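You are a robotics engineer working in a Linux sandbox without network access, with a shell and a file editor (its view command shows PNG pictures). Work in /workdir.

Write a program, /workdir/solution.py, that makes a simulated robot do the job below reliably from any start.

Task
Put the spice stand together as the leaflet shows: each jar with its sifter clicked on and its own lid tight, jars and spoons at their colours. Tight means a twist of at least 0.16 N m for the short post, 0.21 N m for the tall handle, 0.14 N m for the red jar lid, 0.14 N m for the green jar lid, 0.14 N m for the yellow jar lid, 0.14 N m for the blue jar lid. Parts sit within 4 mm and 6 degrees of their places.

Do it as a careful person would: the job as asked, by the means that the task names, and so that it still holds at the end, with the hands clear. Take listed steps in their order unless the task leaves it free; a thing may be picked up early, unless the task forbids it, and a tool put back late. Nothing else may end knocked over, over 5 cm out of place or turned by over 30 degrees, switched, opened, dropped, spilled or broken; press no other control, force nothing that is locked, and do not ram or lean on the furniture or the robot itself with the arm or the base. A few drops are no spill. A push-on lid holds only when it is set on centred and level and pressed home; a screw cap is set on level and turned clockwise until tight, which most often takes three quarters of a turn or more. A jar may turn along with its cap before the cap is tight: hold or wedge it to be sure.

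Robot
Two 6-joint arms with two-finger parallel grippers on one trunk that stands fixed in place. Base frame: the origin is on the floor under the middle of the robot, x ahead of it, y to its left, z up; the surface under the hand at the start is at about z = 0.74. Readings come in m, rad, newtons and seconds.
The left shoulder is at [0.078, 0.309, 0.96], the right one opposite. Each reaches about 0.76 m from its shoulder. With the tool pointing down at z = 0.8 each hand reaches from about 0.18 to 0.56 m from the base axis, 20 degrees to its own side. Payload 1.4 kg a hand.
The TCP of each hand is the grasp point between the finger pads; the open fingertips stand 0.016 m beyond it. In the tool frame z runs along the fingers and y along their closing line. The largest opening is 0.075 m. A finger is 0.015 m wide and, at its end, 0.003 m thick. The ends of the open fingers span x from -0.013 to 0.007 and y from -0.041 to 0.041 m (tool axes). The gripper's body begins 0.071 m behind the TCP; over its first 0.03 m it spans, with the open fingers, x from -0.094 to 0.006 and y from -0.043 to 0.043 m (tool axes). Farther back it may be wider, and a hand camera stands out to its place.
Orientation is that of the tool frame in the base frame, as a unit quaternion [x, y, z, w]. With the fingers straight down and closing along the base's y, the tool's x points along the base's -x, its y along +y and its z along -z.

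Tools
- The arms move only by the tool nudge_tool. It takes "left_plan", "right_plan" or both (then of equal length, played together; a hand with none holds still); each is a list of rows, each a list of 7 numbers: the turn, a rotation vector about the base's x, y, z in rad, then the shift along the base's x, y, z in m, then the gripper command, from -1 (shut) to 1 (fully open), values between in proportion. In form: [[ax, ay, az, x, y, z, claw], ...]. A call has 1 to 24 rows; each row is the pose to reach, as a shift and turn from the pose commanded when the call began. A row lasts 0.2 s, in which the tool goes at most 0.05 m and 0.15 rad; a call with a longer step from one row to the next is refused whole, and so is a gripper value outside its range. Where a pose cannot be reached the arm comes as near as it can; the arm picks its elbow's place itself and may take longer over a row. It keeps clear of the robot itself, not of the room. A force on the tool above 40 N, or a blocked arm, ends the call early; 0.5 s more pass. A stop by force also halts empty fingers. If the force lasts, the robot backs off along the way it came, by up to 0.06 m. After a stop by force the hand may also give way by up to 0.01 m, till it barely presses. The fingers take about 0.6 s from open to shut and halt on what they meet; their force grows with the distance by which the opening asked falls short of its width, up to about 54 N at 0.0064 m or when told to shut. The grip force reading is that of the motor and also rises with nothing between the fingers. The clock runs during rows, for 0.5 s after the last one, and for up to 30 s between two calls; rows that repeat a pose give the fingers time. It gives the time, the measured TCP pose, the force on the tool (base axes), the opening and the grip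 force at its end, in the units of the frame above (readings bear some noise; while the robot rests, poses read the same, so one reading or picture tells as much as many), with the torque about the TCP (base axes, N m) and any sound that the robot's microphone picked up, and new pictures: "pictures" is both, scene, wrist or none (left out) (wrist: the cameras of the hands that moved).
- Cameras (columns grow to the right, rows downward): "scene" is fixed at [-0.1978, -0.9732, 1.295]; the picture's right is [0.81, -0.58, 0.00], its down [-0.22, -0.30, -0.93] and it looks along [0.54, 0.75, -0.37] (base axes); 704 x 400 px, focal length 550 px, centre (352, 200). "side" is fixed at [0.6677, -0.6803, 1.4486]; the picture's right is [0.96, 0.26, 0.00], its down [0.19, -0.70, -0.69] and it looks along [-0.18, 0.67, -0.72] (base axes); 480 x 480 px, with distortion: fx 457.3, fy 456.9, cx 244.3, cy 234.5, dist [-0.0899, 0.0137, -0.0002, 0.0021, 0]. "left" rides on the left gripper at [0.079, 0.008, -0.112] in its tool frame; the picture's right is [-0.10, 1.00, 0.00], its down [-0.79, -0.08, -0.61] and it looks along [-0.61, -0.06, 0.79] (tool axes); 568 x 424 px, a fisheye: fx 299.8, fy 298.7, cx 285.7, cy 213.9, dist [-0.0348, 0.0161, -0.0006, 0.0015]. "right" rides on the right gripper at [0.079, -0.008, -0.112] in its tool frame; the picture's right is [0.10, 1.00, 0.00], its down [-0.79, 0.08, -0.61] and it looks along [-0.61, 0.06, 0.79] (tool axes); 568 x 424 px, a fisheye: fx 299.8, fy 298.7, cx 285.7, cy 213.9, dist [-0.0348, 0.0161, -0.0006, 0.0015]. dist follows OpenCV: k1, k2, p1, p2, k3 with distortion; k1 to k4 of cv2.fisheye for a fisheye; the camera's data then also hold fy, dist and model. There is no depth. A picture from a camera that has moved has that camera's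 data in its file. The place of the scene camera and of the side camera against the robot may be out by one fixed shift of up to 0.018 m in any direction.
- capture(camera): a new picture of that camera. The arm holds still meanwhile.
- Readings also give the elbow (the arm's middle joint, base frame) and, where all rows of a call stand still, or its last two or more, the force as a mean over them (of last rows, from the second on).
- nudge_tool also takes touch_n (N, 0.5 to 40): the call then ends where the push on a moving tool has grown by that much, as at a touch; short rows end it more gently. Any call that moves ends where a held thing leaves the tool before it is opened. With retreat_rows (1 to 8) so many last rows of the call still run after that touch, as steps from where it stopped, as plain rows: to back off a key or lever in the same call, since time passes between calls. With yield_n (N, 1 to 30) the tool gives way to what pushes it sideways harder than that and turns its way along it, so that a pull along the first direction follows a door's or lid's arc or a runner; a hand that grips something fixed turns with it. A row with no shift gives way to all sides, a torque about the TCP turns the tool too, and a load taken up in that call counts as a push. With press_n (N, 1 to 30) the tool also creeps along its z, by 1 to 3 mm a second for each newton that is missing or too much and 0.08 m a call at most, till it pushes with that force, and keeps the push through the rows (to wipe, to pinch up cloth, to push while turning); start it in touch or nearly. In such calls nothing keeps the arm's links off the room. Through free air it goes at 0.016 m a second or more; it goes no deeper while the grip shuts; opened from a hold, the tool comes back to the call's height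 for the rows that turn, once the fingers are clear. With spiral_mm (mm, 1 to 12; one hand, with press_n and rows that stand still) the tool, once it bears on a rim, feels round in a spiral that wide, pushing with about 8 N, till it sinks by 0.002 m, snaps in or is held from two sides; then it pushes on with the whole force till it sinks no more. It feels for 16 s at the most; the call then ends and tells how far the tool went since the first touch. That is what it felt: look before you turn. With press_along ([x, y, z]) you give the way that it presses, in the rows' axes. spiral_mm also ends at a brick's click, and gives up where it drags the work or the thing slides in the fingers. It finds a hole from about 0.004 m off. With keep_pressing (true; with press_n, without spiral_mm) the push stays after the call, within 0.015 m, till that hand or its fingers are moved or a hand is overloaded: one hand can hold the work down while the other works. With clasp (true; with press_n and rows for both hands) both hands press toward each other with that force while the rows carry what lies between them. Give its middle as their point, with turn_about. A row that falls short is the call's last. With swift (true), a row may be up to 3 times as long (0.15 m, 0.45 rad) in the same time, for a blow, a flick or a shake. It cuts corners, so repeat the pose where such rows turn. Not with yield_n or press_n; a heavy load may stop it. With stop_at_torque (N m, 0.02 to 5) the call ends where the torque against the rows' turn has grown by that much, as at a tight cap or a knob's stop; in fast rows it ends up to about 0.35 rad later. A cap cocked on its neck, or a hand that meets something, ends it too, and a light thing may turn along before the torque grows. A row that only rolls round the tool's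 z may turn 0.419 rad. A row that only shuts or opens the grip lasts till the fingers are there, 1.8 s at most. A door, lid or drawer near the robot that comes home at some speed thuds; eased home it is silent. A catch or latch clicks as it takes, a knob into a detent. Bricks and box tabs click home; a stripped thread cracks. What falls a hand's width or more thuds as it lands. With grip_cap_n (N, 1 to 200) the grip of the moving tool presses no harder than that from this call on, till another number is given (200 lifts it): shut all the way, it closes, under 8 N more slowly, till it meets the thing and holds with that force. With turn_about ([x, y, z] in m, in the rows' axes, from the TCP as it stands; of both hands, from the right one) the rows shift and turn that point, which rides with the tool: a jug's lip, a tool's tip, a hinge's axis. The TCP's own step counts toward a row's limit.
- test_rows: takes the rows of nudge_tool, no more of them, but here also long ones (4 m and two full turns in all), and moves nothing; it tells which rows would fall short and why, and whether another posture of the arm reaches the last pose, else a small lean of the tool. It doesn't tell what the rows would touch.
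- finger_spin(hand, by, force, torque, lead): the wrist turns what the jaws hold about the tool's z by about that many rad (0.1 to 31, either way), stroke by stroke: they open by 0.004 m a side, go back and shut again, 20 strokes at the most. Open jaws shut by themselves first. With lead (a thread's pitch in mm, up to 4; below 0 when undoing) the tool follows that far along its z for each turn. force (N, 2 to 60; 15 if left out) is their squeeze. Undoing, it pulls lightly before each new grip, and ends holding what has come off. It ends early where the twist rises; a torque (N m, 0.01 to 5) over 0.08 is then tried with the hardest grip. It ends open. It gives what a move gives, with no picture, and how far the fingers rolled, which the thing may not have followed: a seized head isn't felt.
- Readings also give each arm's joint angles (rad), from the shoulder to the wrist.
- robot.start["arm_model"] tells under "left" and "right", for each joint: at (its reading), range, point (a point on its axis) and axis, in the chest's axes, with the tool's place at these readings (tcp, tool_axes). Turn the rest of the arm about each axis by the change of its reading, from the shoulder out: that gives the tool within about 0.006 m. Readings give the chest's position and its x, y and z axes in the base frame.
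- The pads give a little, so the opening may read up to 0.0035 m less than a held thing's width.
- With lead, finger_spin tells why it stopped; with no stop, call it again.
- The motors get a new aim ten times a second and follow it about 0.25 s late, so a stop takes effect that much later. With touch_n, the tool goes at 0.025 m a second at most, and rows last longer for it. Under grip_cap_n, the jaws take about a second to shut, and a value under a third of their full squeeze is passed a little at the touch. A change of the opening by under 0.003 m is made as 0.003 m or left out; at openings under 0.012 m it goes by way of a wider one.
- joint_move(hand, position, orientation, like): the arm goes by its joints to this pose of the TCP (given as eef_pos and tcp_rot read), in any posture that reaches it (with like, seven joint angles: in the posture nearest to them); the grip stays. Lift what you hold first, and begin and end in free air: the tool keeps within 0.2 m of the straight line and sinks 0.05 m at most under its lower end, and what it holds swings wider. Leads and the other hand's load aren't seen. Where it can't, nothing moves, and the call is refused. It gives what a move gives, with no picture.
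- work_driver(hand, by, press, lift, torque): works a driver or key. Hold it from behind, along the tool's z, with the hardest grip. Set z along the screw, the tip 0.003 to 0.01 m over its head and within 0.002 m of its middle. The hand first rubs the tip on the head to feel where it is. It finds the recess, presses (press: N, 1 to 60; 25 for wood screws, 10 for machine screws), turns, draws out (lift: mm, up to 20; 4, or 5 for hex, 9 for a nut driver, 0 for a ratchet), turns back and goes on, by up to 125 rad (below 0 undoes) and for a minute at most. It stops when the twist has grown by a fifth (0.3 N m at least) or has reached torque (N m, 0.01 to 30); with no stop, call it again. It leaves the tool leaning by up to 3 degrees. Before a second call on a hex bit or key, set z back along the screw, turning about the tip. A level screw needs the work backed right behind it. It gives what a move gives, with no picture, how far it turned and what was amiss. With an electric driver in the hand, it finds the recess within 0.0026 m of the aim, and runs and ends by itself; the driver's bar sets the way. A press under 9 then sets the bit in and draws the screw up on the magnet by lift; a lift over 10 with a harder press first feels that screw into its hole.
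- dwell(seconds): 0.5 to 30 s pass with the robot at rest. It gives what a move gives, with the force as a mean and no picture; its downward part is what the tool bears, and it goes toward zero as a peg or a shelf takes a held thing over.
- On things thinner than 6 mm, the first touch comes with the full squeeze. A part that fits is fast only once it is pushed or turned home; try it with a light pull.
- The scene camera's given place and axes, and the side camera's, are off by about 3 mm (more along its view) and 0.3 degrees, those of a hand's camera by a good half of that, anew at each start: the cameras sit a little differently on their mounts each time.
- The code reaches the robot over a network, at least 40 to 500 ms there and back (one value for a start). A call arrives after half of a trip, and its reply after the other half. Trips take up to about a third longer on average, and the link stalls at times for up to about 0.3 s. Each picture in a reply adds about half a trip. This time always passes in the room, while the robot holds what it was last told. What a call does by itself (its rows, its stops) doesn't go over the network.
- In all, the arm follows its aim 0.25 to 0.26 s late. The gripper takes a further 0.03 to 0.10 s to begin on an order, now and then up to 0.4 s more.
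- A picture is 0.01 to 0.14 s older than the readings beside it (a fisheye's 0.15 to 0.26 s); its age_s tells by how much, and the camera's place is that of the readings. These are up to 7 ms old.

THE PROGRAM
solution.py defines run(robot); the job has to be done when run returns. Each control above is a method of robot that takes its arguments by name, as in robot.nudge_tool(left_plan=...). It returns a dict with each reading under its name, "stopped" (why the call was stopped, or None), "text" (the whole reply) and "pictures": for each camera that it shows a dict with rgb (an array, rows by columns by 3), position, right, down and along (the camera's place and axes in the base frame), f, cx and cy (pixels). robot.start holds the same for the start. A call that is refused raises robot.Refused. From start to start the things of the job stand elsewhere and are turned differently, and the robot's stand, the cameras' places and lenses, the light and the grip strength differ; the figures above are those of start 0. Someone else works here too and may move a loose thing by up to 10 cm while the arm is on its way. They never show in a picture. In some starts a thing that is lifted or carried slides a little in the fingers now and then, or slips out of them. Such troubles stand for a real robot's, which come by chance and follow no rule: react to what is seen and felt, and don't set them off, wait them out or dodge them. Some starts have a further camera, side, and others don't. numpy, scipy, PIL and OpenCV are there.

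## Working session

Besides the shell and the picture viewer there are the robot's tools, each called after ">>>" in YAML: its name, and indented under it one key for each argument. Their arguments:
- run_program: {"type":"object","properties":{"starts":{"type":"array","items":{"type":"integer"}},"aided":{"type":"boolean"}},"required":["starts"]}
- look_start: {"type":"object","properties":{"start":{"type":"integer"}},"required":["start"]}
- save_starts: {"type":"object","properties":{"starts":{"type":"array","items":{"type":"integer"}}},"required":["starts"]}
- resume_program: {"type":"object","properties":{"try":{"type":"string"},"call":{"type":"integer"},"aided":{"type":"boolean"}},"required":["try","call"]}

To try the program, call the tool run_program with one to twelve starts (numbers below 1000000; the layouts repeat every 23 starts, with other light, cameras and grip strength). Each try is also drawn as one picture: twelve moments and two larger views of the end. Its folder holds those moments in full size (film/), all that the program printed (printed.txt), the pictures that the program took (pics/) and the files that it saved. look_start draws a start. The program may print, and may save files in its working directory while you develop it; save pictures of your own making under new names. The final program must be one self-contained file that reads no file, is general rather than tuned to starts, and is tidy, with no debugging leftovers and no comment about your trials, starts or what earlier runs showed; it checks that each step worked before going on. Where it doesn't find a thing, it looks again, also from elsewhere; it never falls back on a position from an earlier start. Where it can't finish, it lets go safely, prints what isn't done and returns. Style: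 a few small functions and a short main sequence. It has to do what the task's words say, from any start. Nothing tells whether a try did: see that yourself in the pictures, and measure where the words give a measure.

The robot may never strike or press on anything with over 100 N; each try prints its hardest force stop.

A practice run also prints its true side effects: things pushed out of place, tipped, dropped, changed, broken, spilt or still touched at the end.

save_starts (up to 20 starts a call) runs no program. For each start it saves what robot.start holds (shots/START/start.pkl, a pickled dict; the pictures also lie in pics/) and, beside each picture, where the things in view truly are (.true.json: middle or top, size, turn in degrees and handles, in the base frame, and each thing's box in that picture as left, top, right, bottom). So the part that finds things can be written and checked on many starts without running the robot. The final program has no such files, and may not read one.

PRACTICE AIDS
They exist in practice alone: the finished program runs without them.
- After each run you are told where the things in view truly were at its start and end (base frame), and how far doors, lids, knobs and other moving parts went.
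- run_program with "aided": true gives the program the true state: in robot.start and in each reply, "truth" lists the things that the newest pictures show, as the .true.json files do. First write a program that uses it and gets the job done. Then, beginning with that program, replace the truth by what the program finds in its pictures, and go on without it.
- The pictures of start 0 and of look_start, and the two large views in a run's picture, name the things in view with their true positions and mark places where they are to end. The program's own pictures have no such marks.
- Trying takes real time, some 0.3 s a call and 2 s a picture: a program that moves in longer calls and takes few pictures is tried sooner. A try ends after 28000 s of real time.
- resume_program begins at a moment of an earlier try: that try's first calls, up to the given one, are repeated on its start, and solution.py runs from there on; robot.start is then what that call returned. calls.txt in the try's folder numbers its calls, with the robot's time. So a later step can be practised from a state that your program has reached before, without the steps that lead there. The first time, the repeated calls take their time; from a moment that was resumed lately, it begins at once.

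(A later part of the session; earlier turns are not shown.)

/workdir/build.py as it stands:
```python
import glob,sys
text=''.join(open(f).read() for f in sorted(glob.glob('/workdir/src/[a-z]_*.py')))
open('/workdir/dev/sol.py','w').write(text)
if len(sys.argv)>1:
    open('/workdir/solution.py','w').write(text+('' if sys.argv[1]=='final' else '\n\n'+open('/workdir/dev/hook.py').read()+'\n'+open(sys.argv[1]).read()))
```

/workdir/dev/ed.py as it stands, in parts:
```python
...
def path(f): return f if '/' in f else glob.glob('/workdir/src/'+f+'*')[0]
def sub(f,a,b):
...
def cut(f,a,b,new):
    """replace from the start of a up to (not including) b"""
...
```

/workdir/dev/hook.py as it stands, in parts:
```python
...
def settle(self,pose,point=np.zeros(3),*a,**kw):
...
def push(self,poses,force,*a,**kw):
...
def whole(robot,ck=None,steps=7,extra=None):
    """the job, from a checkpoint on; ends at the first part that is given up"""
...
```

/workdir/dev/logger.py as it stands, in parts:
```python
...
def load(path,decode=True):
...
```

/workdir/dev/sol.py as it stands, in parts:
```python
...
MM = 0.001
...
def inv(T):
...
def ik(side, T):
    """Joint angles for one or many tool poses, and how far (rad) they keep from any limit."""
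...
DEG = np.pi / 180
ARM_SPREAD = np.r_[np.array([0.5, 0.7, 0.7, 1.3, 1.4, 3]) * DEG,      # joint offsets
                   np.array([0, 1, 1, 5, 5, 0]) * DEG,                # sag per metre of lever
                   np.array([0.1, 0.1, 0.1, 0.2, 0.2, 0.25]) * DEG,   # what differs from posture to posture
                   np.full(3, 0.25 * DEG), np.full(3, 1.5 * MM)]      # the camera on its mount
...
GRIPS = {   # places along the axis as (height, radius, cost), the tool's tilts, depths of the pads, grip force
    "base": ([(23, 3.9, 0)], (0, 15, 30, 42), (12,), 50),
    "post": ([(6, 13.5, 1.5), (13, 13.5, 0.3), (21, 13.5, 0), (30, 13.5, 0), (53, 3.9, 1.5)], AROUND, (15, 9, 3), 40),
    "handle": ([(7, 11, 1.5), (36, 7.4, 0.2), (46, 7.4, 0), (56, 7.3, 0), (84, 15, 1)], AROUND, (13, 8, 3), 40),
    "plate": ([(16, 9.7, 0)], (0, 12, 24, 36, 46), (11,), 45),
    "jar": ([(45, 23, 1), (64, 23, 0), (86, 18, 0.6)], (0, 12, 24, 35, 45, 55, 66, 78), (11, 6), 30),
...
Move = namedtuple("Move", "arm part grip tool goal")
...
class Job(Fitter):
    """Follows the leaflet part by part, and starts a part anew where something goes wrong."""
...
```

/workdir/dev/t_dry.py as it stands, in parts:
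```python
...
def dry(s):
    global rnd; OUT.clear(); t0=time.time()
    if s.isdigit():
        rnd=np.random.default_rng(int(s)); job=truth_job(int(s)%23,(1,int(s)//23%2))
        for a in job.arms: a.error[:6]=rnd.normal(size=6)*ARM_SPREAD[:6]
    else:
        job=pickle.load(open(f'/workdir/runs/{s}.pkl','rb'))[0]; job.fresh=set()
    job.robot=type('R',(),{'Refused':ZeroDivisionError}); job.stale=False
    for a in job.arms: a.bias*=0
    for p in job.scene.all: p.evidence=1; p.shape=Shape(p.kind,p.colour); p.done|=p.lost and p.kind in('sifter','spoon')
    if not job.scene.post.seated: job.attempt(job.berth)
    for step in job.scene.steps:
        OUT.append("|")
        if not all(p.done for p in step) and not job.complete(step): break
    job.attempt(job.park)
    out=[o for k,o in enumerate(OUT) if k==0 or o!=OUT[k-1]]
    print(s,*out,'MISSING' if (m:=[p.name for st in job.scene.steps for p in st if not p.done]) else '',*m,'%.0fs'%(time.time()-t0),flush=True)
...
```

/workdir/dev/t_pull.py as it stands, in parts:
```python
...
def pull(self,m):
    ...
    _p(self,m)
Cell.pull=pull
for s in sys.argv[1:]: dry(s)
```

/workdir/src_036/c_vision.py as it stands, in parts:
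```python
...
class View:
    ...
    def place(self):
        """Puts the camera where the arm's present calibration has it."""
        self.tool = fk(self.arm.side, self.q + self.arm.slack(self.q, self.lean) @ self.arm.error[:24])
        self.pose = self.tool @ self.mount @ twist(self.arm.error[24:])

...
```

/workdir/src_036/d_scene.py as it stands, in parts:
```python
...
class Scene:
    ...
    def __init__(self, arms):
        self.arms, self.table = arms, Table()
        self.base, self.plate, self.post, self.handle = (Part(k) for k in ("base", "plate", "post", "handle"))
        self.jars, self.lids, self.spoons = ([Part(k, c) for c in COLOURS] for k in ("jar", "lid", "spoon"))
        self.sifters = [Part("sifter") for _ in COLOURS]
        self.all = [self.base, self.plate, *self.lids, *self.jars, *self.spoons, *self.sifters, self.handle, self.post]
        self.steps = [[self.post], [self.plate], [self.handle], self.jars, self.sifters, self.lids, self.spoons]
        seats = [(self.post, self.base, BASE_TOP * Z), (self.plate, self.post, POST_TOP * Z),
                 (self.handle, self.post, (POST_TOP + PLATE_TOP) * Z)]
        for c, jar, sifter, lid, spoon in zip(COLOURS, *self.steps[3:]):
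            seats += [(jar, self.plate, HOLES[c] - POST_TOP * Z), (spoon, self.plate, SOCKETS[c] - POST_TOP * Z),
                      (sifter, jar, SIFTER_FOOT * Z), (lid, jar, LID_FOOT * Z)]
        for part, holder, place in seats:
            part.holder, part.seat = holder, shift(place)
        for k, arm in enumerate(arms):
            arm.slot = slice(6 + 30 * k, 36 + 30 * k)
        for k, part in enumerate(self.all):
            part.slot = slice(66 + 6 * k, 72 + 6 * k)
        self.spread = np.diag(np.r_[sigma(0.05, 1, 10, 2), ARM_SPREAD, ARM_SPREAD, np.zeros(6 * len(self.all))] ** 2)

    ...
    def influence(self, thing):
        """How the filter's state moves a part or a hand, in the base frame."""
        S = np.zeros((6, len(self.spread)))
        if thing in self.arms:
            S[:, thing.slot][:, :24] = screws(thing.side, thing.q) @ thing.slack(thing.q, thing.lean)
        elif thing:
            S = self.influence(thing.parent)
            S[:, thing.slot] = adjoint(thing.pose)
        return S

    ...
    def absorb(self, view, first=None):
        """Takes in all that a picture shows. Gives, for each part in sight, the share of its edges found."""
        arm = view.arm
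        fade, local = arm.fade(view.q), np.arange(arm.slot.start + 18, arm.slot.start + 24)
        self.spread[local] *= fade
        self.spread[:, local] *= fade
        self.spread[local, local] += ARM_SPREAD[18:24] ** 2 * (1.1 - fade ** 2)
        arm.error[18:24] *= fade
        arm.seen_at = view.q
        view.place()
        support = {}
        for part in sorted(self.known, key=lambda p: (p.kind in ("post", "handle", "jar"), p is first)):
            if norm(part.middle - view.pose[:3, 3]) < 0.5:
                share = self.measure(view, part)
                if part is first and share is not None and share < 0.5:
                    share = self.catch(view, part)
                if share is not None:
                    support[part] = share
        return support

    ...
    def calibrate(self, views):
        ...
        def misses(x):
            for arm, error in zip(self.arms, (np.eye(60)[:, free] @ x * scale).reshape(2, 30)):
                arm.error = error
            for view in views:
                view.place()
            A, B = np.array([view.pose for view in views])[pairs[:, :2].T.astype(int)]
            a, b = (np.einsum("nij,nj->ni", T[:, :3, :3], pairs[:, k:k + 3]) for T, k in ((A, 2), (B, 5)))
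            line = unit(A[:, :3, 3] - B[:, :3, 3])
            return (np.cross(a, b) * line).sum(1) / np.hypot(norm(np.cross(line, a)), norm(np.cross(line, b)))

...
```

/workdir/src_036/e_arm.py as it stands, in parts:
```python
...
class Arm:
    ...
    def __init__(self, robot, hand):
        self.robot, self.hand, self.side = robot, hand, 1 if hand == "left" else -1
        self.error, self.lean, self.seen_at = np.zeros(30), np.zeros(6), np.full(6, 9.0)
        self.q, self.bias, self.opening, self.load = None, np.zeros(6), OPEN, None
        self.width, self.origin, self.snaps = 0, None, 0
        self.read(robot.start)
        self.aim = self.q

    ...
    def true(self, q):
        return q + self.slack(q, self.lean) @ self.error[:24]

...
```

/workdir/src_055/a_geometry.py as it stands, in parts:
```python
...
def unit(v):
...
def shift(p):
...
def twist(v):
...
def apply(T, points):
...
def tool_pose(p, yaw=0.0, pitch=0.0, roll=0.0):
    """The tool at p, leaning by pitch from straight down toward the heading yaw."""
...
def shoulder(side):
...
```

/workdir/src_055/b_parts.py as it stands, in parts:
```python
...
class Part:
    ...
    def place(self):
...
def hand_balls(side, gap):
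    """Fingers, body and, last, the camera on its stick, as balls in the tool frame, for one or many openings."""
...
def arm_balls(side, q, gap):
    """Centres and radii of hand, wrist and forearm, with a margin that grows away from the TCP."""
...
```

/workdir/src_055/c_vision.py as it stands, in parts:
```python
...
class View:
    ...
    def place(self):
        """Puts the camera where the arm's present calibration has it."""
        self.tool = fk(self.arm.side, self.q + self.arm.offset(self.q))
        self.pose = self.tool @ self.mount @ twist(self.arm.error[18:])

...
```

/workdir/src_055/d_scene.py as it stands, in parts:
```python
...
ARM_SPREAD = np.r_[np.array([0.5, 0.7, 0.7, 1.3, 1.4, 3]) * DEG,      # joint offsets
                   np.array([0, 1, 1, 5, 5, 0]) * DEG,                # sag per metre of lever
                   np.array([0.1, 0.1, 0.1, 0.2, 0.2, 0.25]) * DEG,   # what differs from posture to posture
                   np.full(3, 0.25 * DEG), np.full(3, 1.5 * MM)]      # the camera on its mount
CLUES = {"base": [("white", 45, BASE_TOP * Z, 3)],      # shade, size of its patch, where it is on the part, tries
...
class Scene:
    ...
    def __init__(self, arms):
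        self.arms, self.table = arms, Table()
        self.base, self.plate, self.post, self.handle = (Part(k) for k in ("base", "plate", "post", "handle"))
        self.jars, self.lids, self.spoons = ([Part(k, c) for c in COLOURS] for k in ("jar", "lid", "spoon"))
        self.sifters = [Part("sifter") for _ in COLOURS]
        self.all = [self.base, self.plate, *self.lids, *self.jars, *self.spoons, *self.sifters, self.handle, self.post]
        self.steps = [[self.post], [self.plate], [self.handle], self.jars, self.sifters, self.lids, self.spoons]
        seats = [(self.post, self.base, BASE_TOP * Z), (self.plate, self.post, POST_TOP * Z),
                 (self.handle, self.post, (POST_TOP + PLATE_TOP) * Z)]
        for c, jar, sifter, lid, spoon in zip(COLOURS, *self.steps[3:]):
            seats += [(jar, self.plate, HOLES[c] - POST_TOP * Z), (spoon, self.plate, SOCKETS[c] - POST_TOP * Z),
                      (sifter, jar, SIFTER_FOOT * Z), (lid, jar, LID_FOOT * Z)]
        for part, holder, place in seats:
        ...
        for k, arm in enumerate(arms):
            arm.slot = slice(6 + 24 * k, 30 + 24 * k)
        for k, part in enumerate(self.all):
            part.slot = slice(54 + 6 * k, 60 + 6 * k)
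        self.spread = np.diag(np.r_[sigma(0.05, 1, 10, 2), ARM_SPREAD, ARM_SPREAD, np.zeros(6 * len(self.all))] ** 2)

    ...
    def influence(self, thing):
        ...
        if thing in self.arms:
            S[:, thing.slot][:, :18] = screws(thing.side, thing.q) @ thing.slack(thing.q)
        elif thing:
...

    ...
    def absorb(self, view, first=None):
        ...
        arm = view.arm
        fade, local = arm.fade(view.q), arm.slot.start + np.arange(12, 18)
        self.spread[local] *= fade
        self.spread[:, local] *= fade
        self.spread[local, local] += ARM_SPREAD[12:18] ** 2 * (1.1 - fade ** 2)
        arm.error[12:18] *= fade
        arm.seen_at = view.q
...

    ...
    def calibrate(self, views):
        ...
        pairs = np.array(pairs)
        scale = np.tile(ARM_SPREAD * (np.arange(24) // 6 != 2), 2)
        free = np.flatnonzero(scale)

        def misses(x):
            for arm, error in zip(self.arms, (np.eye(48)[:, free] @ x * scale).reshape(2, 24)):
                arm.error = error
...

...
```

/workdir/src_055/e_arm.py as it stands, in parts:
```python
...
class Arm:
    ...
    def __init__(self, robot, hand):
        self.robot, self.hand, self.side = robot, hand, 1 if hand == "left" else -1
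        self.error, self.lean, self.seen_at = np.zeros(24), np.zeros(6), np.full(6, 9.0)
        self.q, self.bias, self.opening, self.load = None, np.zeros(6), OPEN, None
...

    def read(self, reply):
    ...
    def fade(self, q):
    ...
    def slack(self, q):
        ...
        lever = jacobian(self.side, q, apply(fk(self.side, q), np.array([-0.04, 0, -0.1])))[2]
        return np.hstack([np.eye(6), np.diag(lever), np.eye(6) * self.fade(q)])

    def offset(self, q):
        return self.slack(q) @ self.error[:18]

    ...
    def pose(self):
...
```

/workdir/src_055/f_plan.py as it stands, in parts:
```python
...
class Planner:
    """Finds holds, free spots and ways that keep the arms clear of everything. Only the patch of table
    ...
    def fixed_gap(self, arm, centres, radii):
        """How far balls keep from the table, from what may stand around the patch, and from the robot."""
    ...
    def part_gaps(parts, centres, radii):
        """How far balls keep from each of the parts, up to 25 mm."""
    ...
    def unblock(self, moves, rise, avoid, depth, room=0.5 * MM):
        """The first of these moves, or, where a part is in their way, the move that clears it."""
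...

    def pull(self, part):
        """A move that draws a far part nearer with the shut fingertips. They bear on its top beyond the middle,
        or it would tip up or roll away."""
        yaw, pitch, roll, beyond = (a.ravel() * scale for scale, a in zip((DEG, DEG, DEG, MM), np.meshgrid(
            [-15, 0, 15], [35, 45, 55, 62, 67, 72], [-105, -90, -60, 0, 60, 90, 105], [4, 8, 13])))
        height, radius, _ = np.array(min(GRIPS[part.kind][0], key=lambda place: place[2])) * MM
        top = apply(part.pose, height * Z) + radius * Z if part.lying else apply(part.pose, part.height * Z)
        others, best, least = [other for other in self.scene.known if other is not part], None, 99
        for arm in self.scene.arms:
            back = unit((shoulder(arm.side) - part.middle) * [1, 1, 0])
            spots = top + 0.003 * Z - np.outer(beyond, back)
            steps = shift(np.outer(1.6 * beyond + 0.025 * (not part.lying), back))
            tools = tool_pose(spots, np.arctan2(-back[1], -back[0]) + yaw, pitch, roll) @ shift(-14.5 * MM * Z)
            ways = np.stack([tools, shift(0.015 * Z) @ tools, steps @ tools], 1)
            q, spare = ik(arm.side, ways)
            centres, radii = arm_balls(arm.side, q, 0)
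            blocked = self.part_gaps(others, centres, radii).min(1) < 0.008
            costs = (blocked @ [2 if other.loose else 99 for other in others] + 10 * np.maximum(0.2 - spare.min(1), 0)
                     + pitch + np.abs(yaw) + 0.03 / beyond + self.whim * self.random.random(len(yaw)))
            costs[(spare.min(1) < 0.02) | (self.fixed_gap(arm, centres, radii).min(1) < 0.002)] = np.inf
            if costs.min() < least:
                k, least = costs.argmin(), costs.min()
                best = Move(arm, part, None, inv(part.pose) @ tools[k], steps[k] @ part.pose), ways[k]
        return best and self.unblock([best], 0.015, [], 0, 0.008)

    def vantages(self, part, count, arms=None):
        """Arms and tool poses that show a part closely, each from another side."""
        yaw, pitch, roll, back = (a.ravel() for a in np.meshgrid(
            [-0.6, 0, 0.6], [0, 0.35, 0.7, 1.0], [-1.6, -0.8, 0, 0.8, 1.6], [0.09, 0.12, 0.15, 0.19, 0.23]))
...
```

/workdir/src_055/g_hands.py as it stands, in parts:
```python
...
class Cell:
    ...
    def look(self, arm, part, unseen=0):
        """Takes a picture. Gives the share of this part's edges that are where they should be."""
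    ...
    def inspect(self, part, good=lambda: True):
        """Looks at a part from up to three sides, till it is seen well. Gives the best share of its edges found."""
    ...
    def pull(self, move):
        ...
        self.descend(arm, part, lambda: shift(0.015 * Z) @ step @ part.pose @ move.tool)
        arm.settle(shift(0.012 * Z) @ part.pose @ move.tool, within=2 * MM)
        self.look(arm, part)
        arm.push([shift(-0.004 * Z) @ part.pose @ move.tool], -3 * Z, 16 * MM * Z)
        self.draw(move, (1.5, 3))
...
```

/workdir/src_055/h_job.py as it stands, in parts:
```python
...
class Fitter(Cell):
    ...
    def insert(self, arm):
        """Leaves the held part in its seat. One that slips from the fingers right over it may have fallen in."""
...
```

```bash
cd /workdir && cat src/h_job.py
```

```text
# ---------------------------------------------------------------- joining the parts

Thread = namedtuple("Thread", "tight pitch grip step")      # step: half degrees by which it is twisted on at the end
THREADS = {"post": Thread(0.16, 1.25 * MM, 50, 8), "handle": Thread(0.21, 1.25 * MM, 50, 8),
           "lid": Thread(0.14, 4 * MM, 60, 14)}
SUNFLOWER = polar(np.sqrt(np.arange(16)), 2.4 * np.arange(16))


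class Fitter(Cell):
    """Sets parts into their seats, screws them tight and clicks them home."""

    def probe(self, arm, over, spread):
        """Dabs the held part onto its seat at one spot after another, till it goes in."""
        part = arm.load
        fit, foot, drift, jams = FITS[part.kind], part.local[:3, 3], np.zeros(3), 0

        def spot():
            return (inv(part.place) @ part.pose)[:3, 3]

        def bear(spots, shares):
            if arm.push(over(np.array(spots)), np.outer(shares, -fit.push * Z), foot):
                raise Trouble(f"the {part.name} meets something")

        rim = fit.mouth
        for aside in SUNFLOWER * fit.spacing * spread:
            hop = [aside + drift + (rim + rise * MM) * Z for rise in (5, 5, 5, 3.5, 2, 0.5, -1, -2)]
            bear([spot() * [1, 1, 0] + hop[0] * Z, *hop], [0, 0, 0, 0, 0, 0, 0.2, 0.6, 1])
            drift += 0.3 * (aside - spot()) * [1, 1, 0]
            step = 4 * MM
            while spot()[2] < rim - 1.3 * MM:
                rim, level = spot()[2], spot() * [0.5, 0.5, 0]
                bear(level + np.outer(np.linspace(rim, max(rim - step, fit.rest - 2 * MM), 4), Z), np.ones(4))
                step = min(2 * step, 12 * MM)
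            rim = spot()[2]
            jams += rim < fit.mouth - 7 * MM
            if rim < fit.rest + fit.slack or jams > 3:
                break
        return rim < fit.rest + fit.slack

    def enter(self, arm):
        """Lowers the held part into its seat, feeling for it in ever wider circles."""
        part = arm.load
        mouth, rest, slack, *_ = FITS[part.kind]
        tool = self.spin_for(arm, part.place @ shift(rest * Z), mouth - rest + 0.015)

        def over(spot):
            return part.place @ shift(spot) @ self.fitted(arm, tool)

        self.descend(arm, part, lambda: over((mouth + 0.015) * Z))
        for k, spread in enumerate((1, 1.45, 1.9, 1.25)):
            arm.glide(over((mouth + 6 * MM) * Z), 0.3)
            self.check_load(arm)
            arm.settle(over((mouth + 4 * MM) * Z), part.local[:3, 3], 1.2 * MM)
            entered = self.probe(arm, over, spread)
            self.scene.jostle(part)
            seen = self.check_load(arm)
            arm.relax()
            miss = (inv(part.place) @ part.pose)[:3, 3]
            if entered and seen >= 0.4 - 0.1 * k and norm(miss[:2]) < 4 * MM and miss[2] < (rest + slack + mouth) / 2:
                return
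        raise Trouble(f"the {part.name} does not enter its seat")

    def insert(self, arm):
        """Leaves the held part in its seat. One that slips from the fingers right over it may have fallen in."""
        part = arm.load
        mouth, rest, slack, *_ = FITS[part.kind]
        for hand in self.arms:
            hand.snapped = False
        try:
            self.enter(arm)
        except Trouble:
            if arm.gap > arm.width - 5 * MM or norm((inv(part.place) @ part.pose)[:2, 3]) > 0.01:
                raise
        rest *= part.kind != "spoon"
        yaw = about(Z, rotvec(inv(part.place) @ part.pose)[2] * (not part.round))
        self.scene.put(part, part.place @ shift(rest * Z) @ yaw, part.holder, sigma(1.5, 6, 0.6, 2))
        part.seated = True
        self.let_go(arm, arm.width)
        if not (part.socketed or self.sits(arm, part, min(rest + slack + 3 * MM, mouth - 1.5 * MM))):
            part.seated = False
            raise Trouble(f"the {part.name} does not sit in its place")

    def sits(self, arm, part, height):
        """Whether pictures, if need be from several sides, show a part level in its seat and under this height."""
        def good():
            miss = inv(part.seat) @ part.local
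            return miss[2, 3] < height and norm(miss[:2, 3]) < 5 * MM and miss[2, 2] > np.cos(6 * DEG)

        seen = self.look(arm, part)
        if seen < 0.5 or not good():
            self.scene.loosen(part, sigma(1.5, 5, 0.8, 2.5))
            seen = max(seen, self.inspect(part, good))
        if seen < 0.42:
            part.seated, part.lost = False, True
        return part.seated and good()

    def wind(self, arm, part, tool, span, reserve):
        """Turns the gripped part clockwise by up to this angle. Gives the angle reached, and whether the part has
        stood up to the torque that makes it tight: four times with a reserve for the friction in the joints,
        or twice with a large one."""
        (tight, pitch, _, step), press = THREADS[part.kind], PRESSES[part.kind]
        angles = np.arange(0, span + 8 * DEG, 0.5 * DEG)
        sinks = np.minimum(angles * pitch / (2 * np.pi), max((part.local - part.seat)[2, 3], 0))
        path = part.pose @ shift(np.outer(-sinks, Z)) @ about(Z, -angles) @ tool
        point, end = apply(inv(tool), tool[2, 3] * Z), len(path) - 16

        def reached():
            return norm(rotvec(inv(path) @ arm.pose)).argmin()

        def holds():
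            strain = 0
            for _ in range(8):
                if strain >= 4 or reached() + step >= len(path):
                    break
                if arm.push(path[[reached() + step]], -press * Z, point):
                    raise Trouble(f"the {part.name} cannot be turned")
                if (torque := arm.moment(part.middle)) < 0.6 * tight + 0.05:
                    break
                strain += sum(torque > tight + extra for extra in (reserve, 0.18))
            return strain >= 4

        firm = holds()
        for _ in range(8):
            if firm or reached() > end - 12:
                break
            stopped = arm.push(path[reached():end + 1:14][:22], -press * Z, point, stop_at_torque=0.13)
            firm = (stopped or arm.moment(part.middle) > tight) and holds()
        part.local = part.local @ shift(-sinks[reached()] * Z)
        return angles[reached()], firm

    def screw(self, part):
        """Turns a part clockwise, stroke by stroke, till it is tight. A lid is pressed down hard meanwhile,
        so that its jar stays put."""
        arm, tool, width, span, cost = self.planner.stroke(part)
        if cost == np.inf:
            raise Trouble(f"no hand can turn the {part.name}")
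        self.reach_for(arm, part, tool, width)
        opening, thread, turned = arm.opening, THREADS[part.kind], 0
        length = FITS[part.kind].rest / thread.pitch * 2 * np.pi
        for _ in range(int((length + 3 * np.pi) / span) + 3):
            arm.settle(part.pose @ tool, within=1.3 * MM)
            arm.jaws(0, thread.grip)
            if abs(arm.gap - width) > 4.5 * MM:
                raise Trouble(f"the {part.name} is not gripped well")
            angle, firm = self.wind(arm, part, tool, span, 0.1 if turned < length + np.pi else 0.06)
            turned += angle
            arm.relax()
            arm.jaws(opening)
            self.scene.jostle(part)
            if firm:
                self.scene.loosen(self.scene.base, sigma(0, 1, 2, 0))
                self.let_go(arm, width)
                if self.sits(arm, part, 3 * MM):
                    return
                break
            back = np.linspace(-angle, 0, int(angle / (7 * DEG)) + 2)
            arm.drive(ik(arm.side, part.pose @ about(Z, back) @ tool)[0], 1)
            self.look(arm, part)
        raise Trouble(f"the {part.name} does not go down tight")

    def press(self, part):
        """Presses on a sifter with the shut fingertips, harder and harder, till it is heard to snap home."""
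        arm, tool, _, _, cost = self.planner.stroke(part, "press", [0])
        if cost == np.inf:
            raise Trouble(f"no hand can press on the {part.name}")
        arm.jaws(0, GRIPS["press"][3])
        self.descend(arm, part, lambda: part.pose @ shift(0.02 * Z) @ tool)
        arm.settle(part.pose @ shift(0.004 * Z) @ tool, 16 * MM * Z, 1.3 * MM)
        for force in (3, 14, 20, 25, 30, 34, 38, 42):
            if arm.push([part.pose @ tool], -force * Z, 16 * MM * Z) or arm.snapped or norm(arm.force) > 34:
                break
        arm.relax()
        arm.glide(shift(0.03 * Z) @ arm.pose)
        arm.jaws(OPEN)
        self.scene.jostle(part)

    def click(self, part):
        """Clicks a sifter home. One that stays silent under two different presses has to be set on anew."""
        for tried in range(3):
            if any(arm.snapped for arm in self.arms):
                return
            if tried < 2:
                self.press(part)
                self.planner.whim += 2
        part.seated = False
        raise Trouble(f"the {part.name} does not click")

    def stands(self, part):
        """Whether pictures from several sides show a spoon upright in its socket. They tell how it is turned."""
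        scene, doubt = self.scene, sigma(2, 6, 0.5, 1.5)
        scene.jostle(part)
        views = self.close_views(part)
        pose = scene.best_fit(part, part.place @ about(Z, circle(12)), views, (sigma(2, 12, 0.5, 1), doubt / 2))
        scene.put(part, pose, part.holder, doubt)
        support = sum(scene.absorb(view, part).get(part, 0.5) - 0.5 for view in views)
        miss = inv(part.seat) @ part.local
        part.seated = support > 0 and miss[2, 3] < 4 * MM and miss[2, 2] > np.cos(6 * DEG)
        part.lost = not part.seated
        return part.seated

    def swivel(self, part):
        """Takes a spoon lightly by its bowl, sets it upright and turns it outward, as far as one stroke goes.
        Gives whether it went all the way with a finger flat on its rim, which squares it better than pictures can."""
        arm, tool, width, span, cost = self.planner.swivel(part)
        if cost == np.inf:
            raise Trouble(f"no hand can turn the {part.name}")
        before = part.skew
        self.reach_for(arm, part, tool, width)
        arm.jaws(0, 6)
        if abs(arm.gap - width) > 4.5 * MM:
            raise Trouble(f"the {part.name} is not gripped well")
        span += np.angle(np.exp(1j * (part.skew - before)))
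        now = inv(part.place) @ part.pose
        yaws = np.arctan2(now[1, 0], now[0, 0]) + np.linspace(0, span, int(abs(span) / (6 * DEG)) + 2)
        upright = part.place @ shift(now[2, 3] * Z) @ about(Z, yaws)
        arm.drive(ik(arm.side, upright @ inv(part.pose) @ arm.pose)[0], 0.7)
        self.scene.put(part, upright[-1], part.holder, sigma(2, 6, 0.5, 1))
        self.let_go(arm, width)
        return width < 1.5 * part.radius and abs(part.skew) < DEG

    def face(self, part):
        """Turns a spoon in its socket till its bowl is seen to open outward."""
        leeway = 0
        for _ in range(6):
            if not self.stands(part):
                self.stale = True
                raise Trouble(f"the {part.name} does not stand in its socket")
            if abs(part.skew) < leeway:
                return
            leeway = (7 if self.swivel(part) else 2.5) * DEG
        raise Trouble(f"the {part.name} does not face outward")


# ---------------------------------------------------------------- the job

class Job(Fitter):
    """Follows the leaflet part by part, and starts a part anew where something goes wrong."""

    def next_move(self, part):
        """The next move that brings a part nearer to its seat, and whether it ends there."""
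        mouth, rest, *_ = FITS[part.kind]
        for yaws in self.planner.facings() if part.kind == "plate" else [[0]]:
            seats = [shift(part.seat[:3, 3]) @ about(Z, yaw) for yaw in yaws]
            goals = [part.holder.pose @ seat @ shift(rest * Z) for seat in seats]
            if move := self.planner.next_move(part, goals, mouth - rest + 0.015):
                for seat, goal in zip(seats, goals):
                    if move.goal is goal:
                        part.seat = seat
                        return move, True
                return move, False
        raise Trouble(f"no hand can bring the {part.name} to its place")

    def fetch(self, part):
        """Gets a part into a hand that can seat it, clearing the way and changing the grip as needed."""
        for _ in range(8):
            if self.stale or not (part.found and part.holder.found):
                self.search()
            if not (part.found and part.holder.found):
                raise Trouble(f"the {part.name} or its place is not in sight")
            move, last = self.next_move(part)
            if last:
                self.pick(move)
                return move.arm
            self.carry_out(move)
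        raise Trouble(f"the {part.name} gets no nearer to its place")

    def berth(self):
        """Slides a base that stands too far off for the work to where the hands reach all round it."""
        for _ in range(8):
            if self.stale or not self.scene.base.found:
                self.search()
            if not self.scene.base.found or remoteness(self.scene.base.middle) < 0.465:
                return
            if not (move := self.planner.berth()):
                raise Trouble("the base cannot be brought nearer")
            self.carry_out(move)

    def make_room(self, parts):
        """Moves those parts that lie too far off, or will lie too near the stand, to where a hand can take them."""
        base, planner = self.scene.base, self.planner
        for _ in range(10):
            if self.stale:
                self.search()
            hemmed = [part for part in parts
                      if base.found and part.found and part.loose and planner.hemmed(part, part.pose)]
            moves = (planner.clearing(part, [(base.middle, base.radius + 0.03)], 0) for part in hemmed)
            if not (move := next(filter(None, moves), None)):
                return
            self.carry_out(move)

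    def mount(self, part):
        if not (part.seated or part.socketed):
            self.insert(self.fetch(part))
        if self.stale:
            self.search()
        if part.kind in THREADS:
            self.screw(part)
        elif part.kind == "sifter":
            self.click(part)
        elif part.kind == "spoon":
            self.face(part)
        if part.holder.kind == "jar":
            self.scene.put(part, part.place, part.holder, sigma(1, 0, 0.3, 1))
        part.done = True

    def free(self, arm):
        """Gets a hand out of touch with everything."""
        arm.reset()
        arm.bias *= 0
        if arm.load and arm.gap < arm.width - 5 * MM:
            arm.load.lost, arm.load, self.stale = True, None, True
        if not arm.load and arm.opening == 0:
            arm.jaws(min(arm.gap + 2 * PLAY, OPEN))
        for _ in range(4):
            if self.planner.gap(arm, arm.joints[None], arm.gap)[0] < 0.012:
                exits = shift(np.outer([0.02, 0.012, 0], Z)) @ arm.pose @ shift(np.outer([0, -0.012, -0.02], Z))
                q, spare = ik(arm.side, exits)
                arm.glide(exits[(self.planner.gap(arm, q, arm.gap) - (spare < 0)).argmax()], 0.3)

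    def put_away(self, arm):
        """Puts the held part back on the table, from where it has to be found afresh."""
        part = arm.load
        spots = self.planner.spots(part, [(self.scene.base.middle, 0.1)], 8)
        spots.insert(0 if arm.origin[2, 3] < TABLE + 0.03 else len(spots), arm.origin)
        for over in (0, 0.008, 0.02, 0.04):
            costs = [self.spins(arm, shift(over * Z) @ spot, 0.03)[1].min() // 3 for spot in spots]
            if min(costs) < 30:
                break
        self.set_down(arm, spots[np.argmin(costs + self.planner.whim * self.planner.random.random(len(costs)))], over)
        part.evidence, self.stale = 0, True

    def recover(self):
        """Frees the hands, finds what has moved, and puts down what is held."""
        for arm in self.arms:
            self.free(arm)
        if self.stale:
            self.search()
        for arm in self.arms:
            if arm.load:
                self.put_away(arm)
        self.upset = False

    def attempt(self, step, *parts):
        """Tries a step several times, each time in a somewhat different way."""
        self.suspects = set()
        for k in range(7):
            self.planner.whim = 0.5 * k
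            try:
                if self.upset:
                    self.recover()
                return step(*parts)
            except (Trouble, self.robot.Refused, ValueError) as trouble:
                print(trouble)
                self.upset = True
                self.stale |= k % 3 == 2
        return None

    def ease(self, part):
        """How hard it is to take a part as things lie; the easiest goes first."""
        return self.planner.holds(part, part.pose).min() if part.found else np.inf

    def complete(self, step):
        """Does one step of the leaflet. Gives whether all its parts are done."""
        later = sum(self.scene.steps[self.scene.steps.index(step) + 1:], [])
        for _ in range(2):
            self.stale |= any(part.vague for part in self.scene.all)
            self.attempt(self.make_room, later)
            waiting = [part for part in step if not part.done]
            while waiting:
                waiting.sort(key=self.ease)
                self.attempt(self.mount, waiting.pop(0))
            if all(part.done for part in step):
                return True
        return False

    def park(self):
        for arm in self.arms:
            arm.opening = OPEN
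            self.travel(arm, lookout(arm, *PARK))

    def release(self):
        """Lowers a part that cannot be put away till it rests on something, and lets go of it there."""
        for arm in self.arms:
            if arm.load:
                height = apply(arm.load.pose, arm.load.shape.skin)[:, 2].min() - TABLE
                arm.push(between(arm.pose, shift(-height * Z) @ arm.pose, 20), 0 * Z, touch_n=18)
                self.let_go(arm, arm.width)
        self.park()

    def leave(self):
        """Ends with the hands empty and clear of the table."""
        self.attempt(self.park)
        if self.upset:
            self.upset = False
            self.attempt(self.release)


def run(robot):
    job = Job(robot)
    job.attempt(job.survey)
    job.attempt(job.berth)
    for step in job.scene.steps:
        if not job.complete(step):
            break
    job.leave()
    missing = [part.name for step in job.scene.steps for part in step if not part.done]
    print("Not done: " + ", ".join(missing) if missing else "The spice stand is put together.")
```

```bash
cd /workdir && cat dev/ed.py | head -20; python3 - <<'EOF'
import sys; sys.path[:0]=['dev']
from ed import *
sub('c_','twist(self.arm.error[18:])','twist(self.arm.error[24:])')
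sub('d_','''                   np.array([0, 1, 1, 5, 5, 0]) * DEG,                # sag per metre of lever
''','''                   np.array([0, 1, 1, 5, 5, 0]) * DEG,                # sag per metre of lever
                   np.array([3, 2.5, 4, 2, 1, 0.5]) * DEG,            # drift per radian as the elbow straightens
''')
sub('d_','slice(6 + 24 * k, 30 + 24 * k)','slice(6 + 30 * k, 36 + 30 * k)')
sub('d_','slice(54 + 6 * k, 60 + 6 * k)','slice(66 + 6 * k, 72 + 6 * k)')
sub('d_','S[:, thing.slot][:, :18]','S[:, thing.slot][:, :24]')
sub('d_','np.arange(12, 18)','np.arange(18, 24)')
sub('d_','ARM_SPREAD[12:18]','ARM_SPREAD[18:24]')
sub('d_','arm.error[12:18]','arm.error[18:24]')
sub('d_','scale = np.tile(ARM_SPREAD * (np.arange(24) // 6 != 2), 2)','scale = np.tile(ARM_SPREAD * np.repeat([1, 1, 0, 0, 1], 6), 2)')
sub('d_','(np.eye(48)[:, free] @ x * scale).reshape(2, 24)','(np.eye(60)[:, free] @ x * scale).reshape(2, 30)')
sub('e_','np.zeros(24), np.zeros(6)','np.zeros(30), np.zeros(6)')
sub('e_','''        return np.hstack([np.eye(6), np.diag(lever), np.eye(6) * self.fade(q)])''','''        stretch = max(0.85 - q[2], 0)
        return np.hstack([np.eye(6) * share for share in (1, lever, stretch, self.fade(q) * (1 + 6 * stretch))])''')
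sub('e_','self.error[:18]','self.error[:24]')
cut('f_','    def pull(self, part):','    def vantages(','''    def pull(self, part):
        """A move that draws a far part nearer with the shut fingertips. They hook over its far edge. Where they do not
        reach so far, they bear on its top beyond the middle, for a stroke that keeps them on it even if they slide."""
        yaw, pitch, roll, over = (a.ravel() * scale for scale, a in zip((DEG, DEG, DEG, MM), np.meshgrid(
            [-15, 0, 15], [35, 45, 55, 62, 67, 72], [-105, -90, -60, 0, 60, 90, 105], [-16, -9, -2, 6])))
        height, radius, _ = np.array(min(GRIPS[part.kind][0], key=lambda place: place[2])) * MM
        top = apply(part.pose, height * Z) + radius * Z if part.lying else apply(part.pose, part.height * Z)
        beyond, shanks = np.maximum(radius + over, 4 * MM), np.flatnonzero(hand_balls(0, 0)[:, 2] < 0)
        others, best, least = [other for other in self.scene.known if other is not part], None, 99
        for arm in self.scene.arms:
            back = unit((shoulder(arm.side) - part.middle) * [1, 1, 0])
            spots = top + 0.003 * Z - np.outer(beyond, back)
            steps = shift(np.outer(1.6 * beyond if part.lying else beyond + 0.45 * radius, back))
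            tools = tool_pose(spots, np.arctan2(-back[1], -back[0]) + yaw, pitch, roll) @ shift(-14.5 * MM * Z)
            ways = np.stack([tools, shift(0.015 * Z) @ tools, steps @ tools], 1)
            q, spare = ik(arm.side, ways)
            centres, radii = arm_balls(arm.side, q, 0)
            slant = (centres[:, 0, :, 2] - radii)[:, shanks].min(1) - top[2]
            blocked = self.part_gaps(others, centres, radii).min(1) < 0.008
            costs = (blocked @ [2 if other.loose else 99 for other in others] + 10 * np.maximum(0.2 - spare.min(1), 0)
                     + np.abs(yaw) - 60 * slant + (over < 0) + 0.03 / beyond + self.whim * self.random.random(len(yaw)))
            costs[(spare.min(1) < 0.05) | (np.minimum(self.fixed_gap(arm, centres, radii).min(1), slant) < 0.002)] = 99
            if costs.min() < least:
                k, least = costs.argmin(), costs.min()
                best = Move(arm, part, None, inv(part.pose) @ tools[k], steps[k] @ part.pose), ways[k]
        return best and self.unblock([best], 0.015, [], 0, 0.008)

''')
EOF
python3 build.py; awk 'length>120' src/*.py
cat > dev/conv.py <<'EOF'
import numpy as np
def convert(job,SPREAD):
    """old checkpoints (24 states an arm) to the present layout"""
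    sc=job.scene
    if len(job.arms[0].error)==30: return job
    at=[18]*6+[42]*6; sc.spread=np.insert(np.insert(sc.spread,at,0,0),at,0,1)
    for k,a in enumerate(job.arms):
        a.error=np.insert(a.error,[12]*6,0); a.slot=slice(6+30*k,36+30*k); i=a.slot.start+np.arange(12,18); sc.spread[i,i]=SPREAD[12:18]**2
    for k,p in enumerate(sc.all): p.slot=slice(66+6*k,72+6*k)
    return job
EOF
python3 - <<'EOF'
import re
p='/workdir/dev/t_dry.py'; s=open(p).read()
s=s.replace("'rb'))[0]; job.fresh=set()","'rb'))[0]; job.fresh=set(); __import__('conv').convert(job,ARM_SPREAD)")
open(p,'w').write(s)
p='/workdir/dev/t_pull.py'; s=open(p).read()
s=s.replace("Cell.pull=pull","Cell.pull=pull\n_c=Job.complete; Job.complete=lambda s,step: _c(s,step) and False")
open(p,'w').write(s)
EOF
ls runs/055_*/ck_*s.pkl runs/053_start139/ck_*s.pkl runs/049_start135/ck_*s.pkl runs/046_start107/ck_*s.pkl
```

```text
import glob
def path(f): return f if '/' in f else glob.glob('/workdir/src/'+f+'*')[0]
def sub(f,a,b):
    f=path(f); s=open(f).read(); assert s.count(a)==1,(f,s.count(a),a); open(f,'w').write(s.replace(a,b))
def cut(f,a,b,new):
    """replace from the start of a up to (not including) b"""
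    f=path(f); s=open(f).read(); assert s.count(a)==1,(f,s.count(a),a); i=s.index(a); j=s.index(b,i+1) if b else len(s); open(f,'w').write(s[:i]+new+s[j:])
runs/046_start107/ck_0054s.pkl
runs/049_start135/ck_0054s.pkl
runs/053_start139/ck_0054s.pkl
runs/055_start103/ck_0057s.pkl
runs/055_start119/ck_0056s.pkl
runs/055_start126/ck_0055s.pkl
runs/055_start134/ck_0058s.pkl
runs/055_start142/ck_0056s.pkl
runs/055_start88/ck_0056s.pkl
runs/055_start94/ck_0073s.pkl
runs/055_start96/ck_0055s.pkl
```

```bash
cd /workdir && python3 - <<'EOF'
import sys; sys.path[:0]=['dev']
from ed import *
sub('f_','if other is not part], None, 99','if other is not part], None, 90')
EOF
python3 build.py; export OMP_NUM_THREADS=1 OPENBLAS_NUM_THREADS=1; time (echo 055_start126/ck_0055s 055_start142/ck_0056s 055_start88/ck_0056s 055_start94/ck_0073s 053_start139/ck_0054s 049_start135/ck_0054s 046_start107/ck_0054s 055_start96/ck_0055s | tr ' ' '\n' | xargs -P2 -n1 python3 dev/t_pull.py)
```

```text
055_start126/ck_0055s l:sifter h5 t-0 p0>up r:handle h46 t77 p10>ly l:base h23 t15 p15>up[0.42 0.06] | l:blue jar h64 t-55 p54>up l:green lid PULL p62 [step 31 spare 0.12] [r0.720 tip -1.7 rest -0.5 at z11 roll 60] l:green spoon h58 t-90 p3>ly l:post h21 t-131 p41>ly (l195/0) MISSING plate handle green jar yellow jar blue jar red jar sifter sifter sifter sifter green lid yellow lid blue lid red lid green spoon yellow spoon blue spoon red spoon 45s
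055_start142/ck_0056s l:sifter h5 t-0 p0>up r:sifter h5 t-0 p0>up l:sifter h5 t-0 p0>up l:base h23 t-0 p0>up[0.41 0.04] | r:green spoon h58 t-69 p18>ly r:yellow spoon h58 t62 p27>ly l:blue spoon h58 t-90 p0>ly l:blue jar h64 t-55 p54>up l:post h53 t-105 p56 i55>ly (l195/0) MISSING plate handle green jar yellow jar blue jar red jar sifter sifter sifter sifter green lid yellow lid blue lid red lid green spoon yellow spoon blue spoon red spoon 58s
055_start88/ck_0056s l:sifter h5 t-0 p0>up r:base h23 t-0 p0>up[ 0.41 -0.05] | r:yellow jar h64 t-24 p24>up r:blue jar h64 t-55 p54>up r:green lid PULL p62 [step 17 spare 0.12] [r0.739 tip -1.8 rest -0.6 at z11 roll -60] r:green lid PULL p62 [step 31 spare 0.15] [r0.722 tip -1.8 rest -0.6 at z11 roll -60] r:post h30 t-120 p33 i15>ly (r195/0) MISSING plate handle green jar yellow jar blue jar red jar sifter sifter sifter sifter green lid yellow lid blue lid red lid green spoon yellow spoon blue spoon red spoon 47s
055_start94/ck_0073s r:red jar h64 t-35 p35>up r:base h23 t-15 p15>up[ 0.44 -0.07] | r:yellow jar h64 t-35 p35>up r:red jar h64 t-35 p35>up r:green lid PULL p62 [step 39 spare 0.15] [r0.714 tip 3.7 rest 0.7 at z11 roll -60] r:yellow jar h64 t-35 p35>up r:blue jar h64 t-55 p54>up r:post h53 t-77 p51 i50>ly (r210/0) MISSING plate handle green jar yellow jar blue jar red jar sifter sifter sifter green lid yellow lid blue lid red lid green spoon yellow spoon blue spoon red spoon 48s
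053_start139/ck_0054s r:red jar h64 t-0 p0>up r:handle h84 t65 p22>up r:base h23 t-15 p15>up[ 0.45 -0.1 ] | r:post h30 t65 p31 i20>ly (r210/0) MISSING plate handle green jar yellow jar blue jar red jar sifter sifter sifter sifter green lid yellow lid blue lid red lid green spoon yellow spoon blue spoon red spoon 22s
046_start107/ck_0054s l:sifter h5 t-0 p0>up l:post h30 t44 p46>up r:base h23 t-30 p30>up[0.41 0.04] | (l195/0) MISSING plate handle green jar yellow jar blue jar red jar sifter sifter sifter sifter green lid yellow lid blue lid red lid green spoon yellow spoon blue spoon red spoon 25s
049_start135/ck_0054s r:base h23 t-0 p0>up[ 0.42 -0.06] | r:yellow jar h64 t-45 p45>up r:handle h46 t-131 p44>ly r:post h13 t-138 p57 i35>ly (r195/0) MISSING plate handle green jar yellow jar blue jar red jar sifter sifter sifter sifter green lid yellow lid blue lid red lid green spoon yellow spoon blue spoon red spoon 41s
055_start96/ck_0055s l:sifter h5 t-0 p0>up l:base h23 t-0 p0>up[0.41 0.04] | r:green spoon h58 t-69 p18>ly r:yellow spoon h58 t62 p27>ly l:blue spoon h58 t-90 p0>ly r:blue jar h64 t-66 p65>up l:post h53 t-105 p56 i55>ly (l195/0) MISSING plate handle green jar yellow jar blue jar red jar sifter sifter sifter sifter green lid yellow lid blue lid red lid green spoon yellow spoon blue spoon red spoon 54s
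real	3m15.022s
user	5m25.739s
sys	0m14.575s
```

```bash
cd /workdir && python3 - <<'EOF'
import sys; sys.path[:0]=['dev']
from ed import *
sub('f_','np.flatnonzero(hand_balls(0, 0)[:, 2] < 0)','np.flatnonzero(hand_balls(0, 0)[:, 2] == -6 * MM)')
EOF
python3 build.py; awk 'length>120' src/*.py; export OMP_NUM_THREADS=1 OPENBLAS_NUM_THREADS=1; time (echo 055_start126/ck_0055s 055_start142/ck_0056s 055_start88/ck_0056s 055_start96/ck_0055s | tr ' ' '\n' | xargs -P2 -n1 python3 dev/t_pull.py | sed 's/MISSING.*//')
```

```text
055_start126/ck_0055s l:sifter h5 t-0 p0>up r:handle h46 t77 p10>ly l:base h23 t15 p15>up[0.42 0.06] | r:blue jar h64 t-55 p55>up l:green lid PULL p67 [step 31 spare 0.19] [r0.720 tip -1.9 rest -1.0 at z11 roll 60] l:green spoon h58 t-90 p15 i15>ly l:post h21 t-131 p41>ly (l195/0) 
055_start142/ck_0056s l:sifter h5 t-0 p0>up r:sifter h5 t-0 p0>up l:sifter h5 t-0 p0>up l:base h23 t-0 p0>up[0.41 0.04] | r:red lid h12 t-40 p40>up l:green jar h64 t-45 p45>up l:yellow jar h64 t-55 p55>up r:green spoon h58 t55 p32>ly r:blue jar h64 t-55 p54>up r:green lid PULL p72 [step 24 spare 0.11] [r0.752 tip -0.2 rest 0.3 at z11 roll 90] r:green lid PULL p72 [step 39 spare 0.18] [r0.728 tip 3.2 rest 0.5 at z11 roll 90] r:yellow spoon h58 t-76 p13>ly l:blue spoon h58 t-76 p14>ly l:green jar h64 t-45 p45>up l:yellow jar h64 t-66 p66>up l:post h53 t-105 p56 i55>ly (l195/0) 
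055_start88/ck_0056s l:sifter h5 t-0 p0>up r:base h23 t-0 p0>up[ 0.41 -0.05] | r:yellow jar h64 t-24 p24>up r:blue jar h64 t-55 p54>up r:green lid PULL p67 [step 31 spare 0.13] [r0.739 tip -0.1 rest 0.6 at z11 roll 90] r:green lid PULL p62 [step 39 spare 0.24] [r0.708 tip 3.0 rest 1.2 at z11 roll 90] r:post h21 t-120 p33 i15>ly (r195/0) 
055_start96/ck_0055s l:sifter h5 t-0 p0>up l:base h23 t-0 p0>up[0.41 0.04] | r:red lid h12 t-40 p40>up l:yellow jar h64 t-45 p45>up l:blue jar h64 t-55 p54>up r:green lid PULL p67 [step 24 spare 0.06] [r0.752 tip -0.1 rest 0.6 at z11 roll 90] r:green lid PULL p67 [step 39 spare 0.16] [r0.728 tip 3.1 rest 0.8 at z11 roll 90] r:green spoon h58 t55 p32>ly r:yellow spoon h58 t76 p13>ly l:blue spoon h58 t-90 p0>ly l:yellow jar h64 t-45 p45>up l:post h53 t-105 p56 i55>ly (l195/0) 
real	2m51.941s
user	4m21.596s
sys	0m10.059s
```

```bash
cd /workdir && cat > dev/t_pull2.py <<'EOF'
import sys,inspect,textwrap; sys.path[:0]=['/workdir/dev','/workdir']
from t_dry import *
src=textwrap.dedent(inspect.getsource(Planner.pull)).replace("        if costs.min() < least:","""        for o in np.unique(over):
            m=np.flatnonzero(over==o); j=m[costs[m].argmin()]; sys.stdout.write(f'{arm.hand} {o*1e3:.0f} cost {costs[j]:.2f} p{pitch[j]/DEG:.0f} r{roll[j]/DEG:.0f} y{yaw[j]/DEG:.0f} spare {spare[j].round(2)} best spare {spare[m].min(1).max():.2f} slant {slant[j]*1e3:.1f} {[p.name for p,b in zip(others,blocked[j]) if b]}\\n')
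        if costs.min() < least:""")
sol.sys=sys; exec(src,sol.__dict__); Planner.pull=sol.pull
for s in sys.argv[1:]:
    job=pickle.load(open(f'/workdir/runs/{s}.pkl','rb'))[0]; __import__('conv').convert(job,ARM_SPREAD)
    for p in job.scene.jars: p.lost=True
    print(job.scene.lids[0].middle,job.scene.post.middle,job.scene.post.pose[:3,2]); job.planner.unblock=lambda *a:None; job.planner.pull(job.scene.lids[0])
EOF
python3 dev/t_pull2.py 055_start126/ck_0055s 055_start142/ck_0056s 055_start88/ck_0056s
```

```text
[0.74088875 0.06717569 0.74961668] [0.64897148 0.10905663 0.75275051] [ 0.74154093 -0.67090107 -0.00296595]
left -16 cost 4.99 p55 r90 y0 spare [0.19 0.2  0.28] best spare 0.33 slant 8.1 []
left -9 cost 2.95 p67 r60 y0 spare [0.23 0.24 0.34] best spare 0.30 slant 3.4 []
left -2 cost 2.33 p67 r60 y0 spare [0.19 0.2  0.34] best spare 0.27 slant 3.4 []
left 6 cost 3.02 p72 r90 y0 spare [0.19 0.21 0.36] best spare 0.23 slant 2.2 ['post']
right -16 cost 99.00 p35 r-105 y-15 spare [-0.94 -0.94 -0.78] best spare -0.08 slant 9.7 []
right -9 cost 99.00 p35 r-105 y-15 spare [-1.   -1.01 -0.78] best spare -0.13 slant 9.6 []
right -2 cost 99.00 p35 r-105 y-15 spare [-1.07 -1.07 -0.78] best spare -0.18 slant 9.6 []
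right 6 cost 99.00 p35 r-105 y-15 spare [-1.15 -1.15 -0.78] best spare -0.25 slant 9.5 []
[ 0.76158833 -0.02886674  0.75144611] [0.74374037 0.05186113 0.75420665] [ 0.32300515  0.94639554 -0.00177642]
left -16 cost 99.00 p35 r-105 y-15 spare [-0.95 -0.95 -0.79] best spare -0.08 slant 9.4 []
left -9 cost 99.00 p35 r-105 y-15 spare [-1.01 -1.02 -0.79] best spare -0.14 slant 9.3 []
left -2 cost 99.00 p35 r-105 y-15 spare [-1.08 -1.08 -0.79] best spare -0.19 slant 9.2 []
left 6 cost 99.00 p35 r-105 y-15 spare [-1.16 -1.16 -0.79] best spare -0.25 slant 9.1 []
right -16 cost 7.80 p72 r90 y-15 spare [0.17 0.19 0.27] best spare 0.17 slant 2.2 ['red lid']
right -9 cost 6.23 p72 r90 y-15 spare [0.11 0.14 0.27] best spare 0.11 slant 2.2 ['red lid']
right -2 cost 99.00 p35 r-105 y-15 spare [-0.87 -0.87 -0.59] best spare -0.02 slant 9.5 []
right 6 cost 99.00 p35 r-105 y-15 spare [-0.94 -0.95 -0.59] best spare -0.08 slant 9.4 []
[ 0.74257698 -0.01573886  0.75041874] [0.60693187 0.01357258 0.75338282] [ 0.99738175 -0.07217526 -0.00451494]
left -16 cost 6.76 p67 r-60 y15 spare [0.06 0.1  0.22] best spare 0.17 slant 3.4 []
left -9 cost 6.25 p72 r-90 y15 spare [0.1  0.14 0.26] best spare 0.11 slant 2.2 ['post']
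left -2 cost 99.00 p35 r-105 y-15 spare [-0.87 -0.87 -0.59] best spare -0.02 slant 9.6 []
left 6 cost 99.00 p35 r-105 y-15 spare [-0.94 -0.94 -0.59] best spare -0.08 slant 9.6 []
right -16 cost 5.36 p62 r90 y-15 spare [0.19 0.2  0.28] best spare 0.24 slant 5.8 []
right -9 cost 3.29 p72 r90 y-15 spare [0.2  0.22 0.32] best spare 0.20 slant 2.2 []
right -2 cost 3.00 p72 r90 y-15 spare [0.16 0.18 0.32] best spare 0.16 slant 2.2 []
right 6 cost 2.45 p72 r90 y-15 spare [0.07 0.11 0.32] best spare 0.08 slant 2.2 []
```

```bash
cd /workdir && python3 - <<'EOF'
import sys; sys.path[:0]=['dev']
from ed import *
sub('f_','''                     + np.abs(yaw) - 60 * slant + (over < 0) + 0.03 / beyond + self.whim * self.random.random(len(yaw)))
''','''                     + np.abs(yaw) - 60 * slant + 2.5 * (over < 0) + 0.03 / beyond
                     + self.whim * self.random.random(len(yaw)))
''')
sub('g_','''        arm.settle(shift(0.012 * Z) @ part.pose @ move.tool, within=2 * MM)
        self.look(arm, part)
        arm.push(''','''        for rise in (0.014, 0.009):
            arm.settle(shift(rise * Z) @ part.pose @ move.tool, within=2 * MM)
            self.look(arm, part)
        arm.push(''')
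EOF
python3 build.py; awk 'length>120' src/*.py; cat dev/wrapper.py; cat > solution.py <<'EOF'
import sys; sys.path[:0]=['/workdir/dev']
import hook; from hook import *
hook.LIMIT=1800
@quiet
def run(robot): whole(robot,steps=1)
EOF
```

```text
import sys; sys.path.insert(0,'/workdir/dev')
from hook import *
run=quiet(whole)
```

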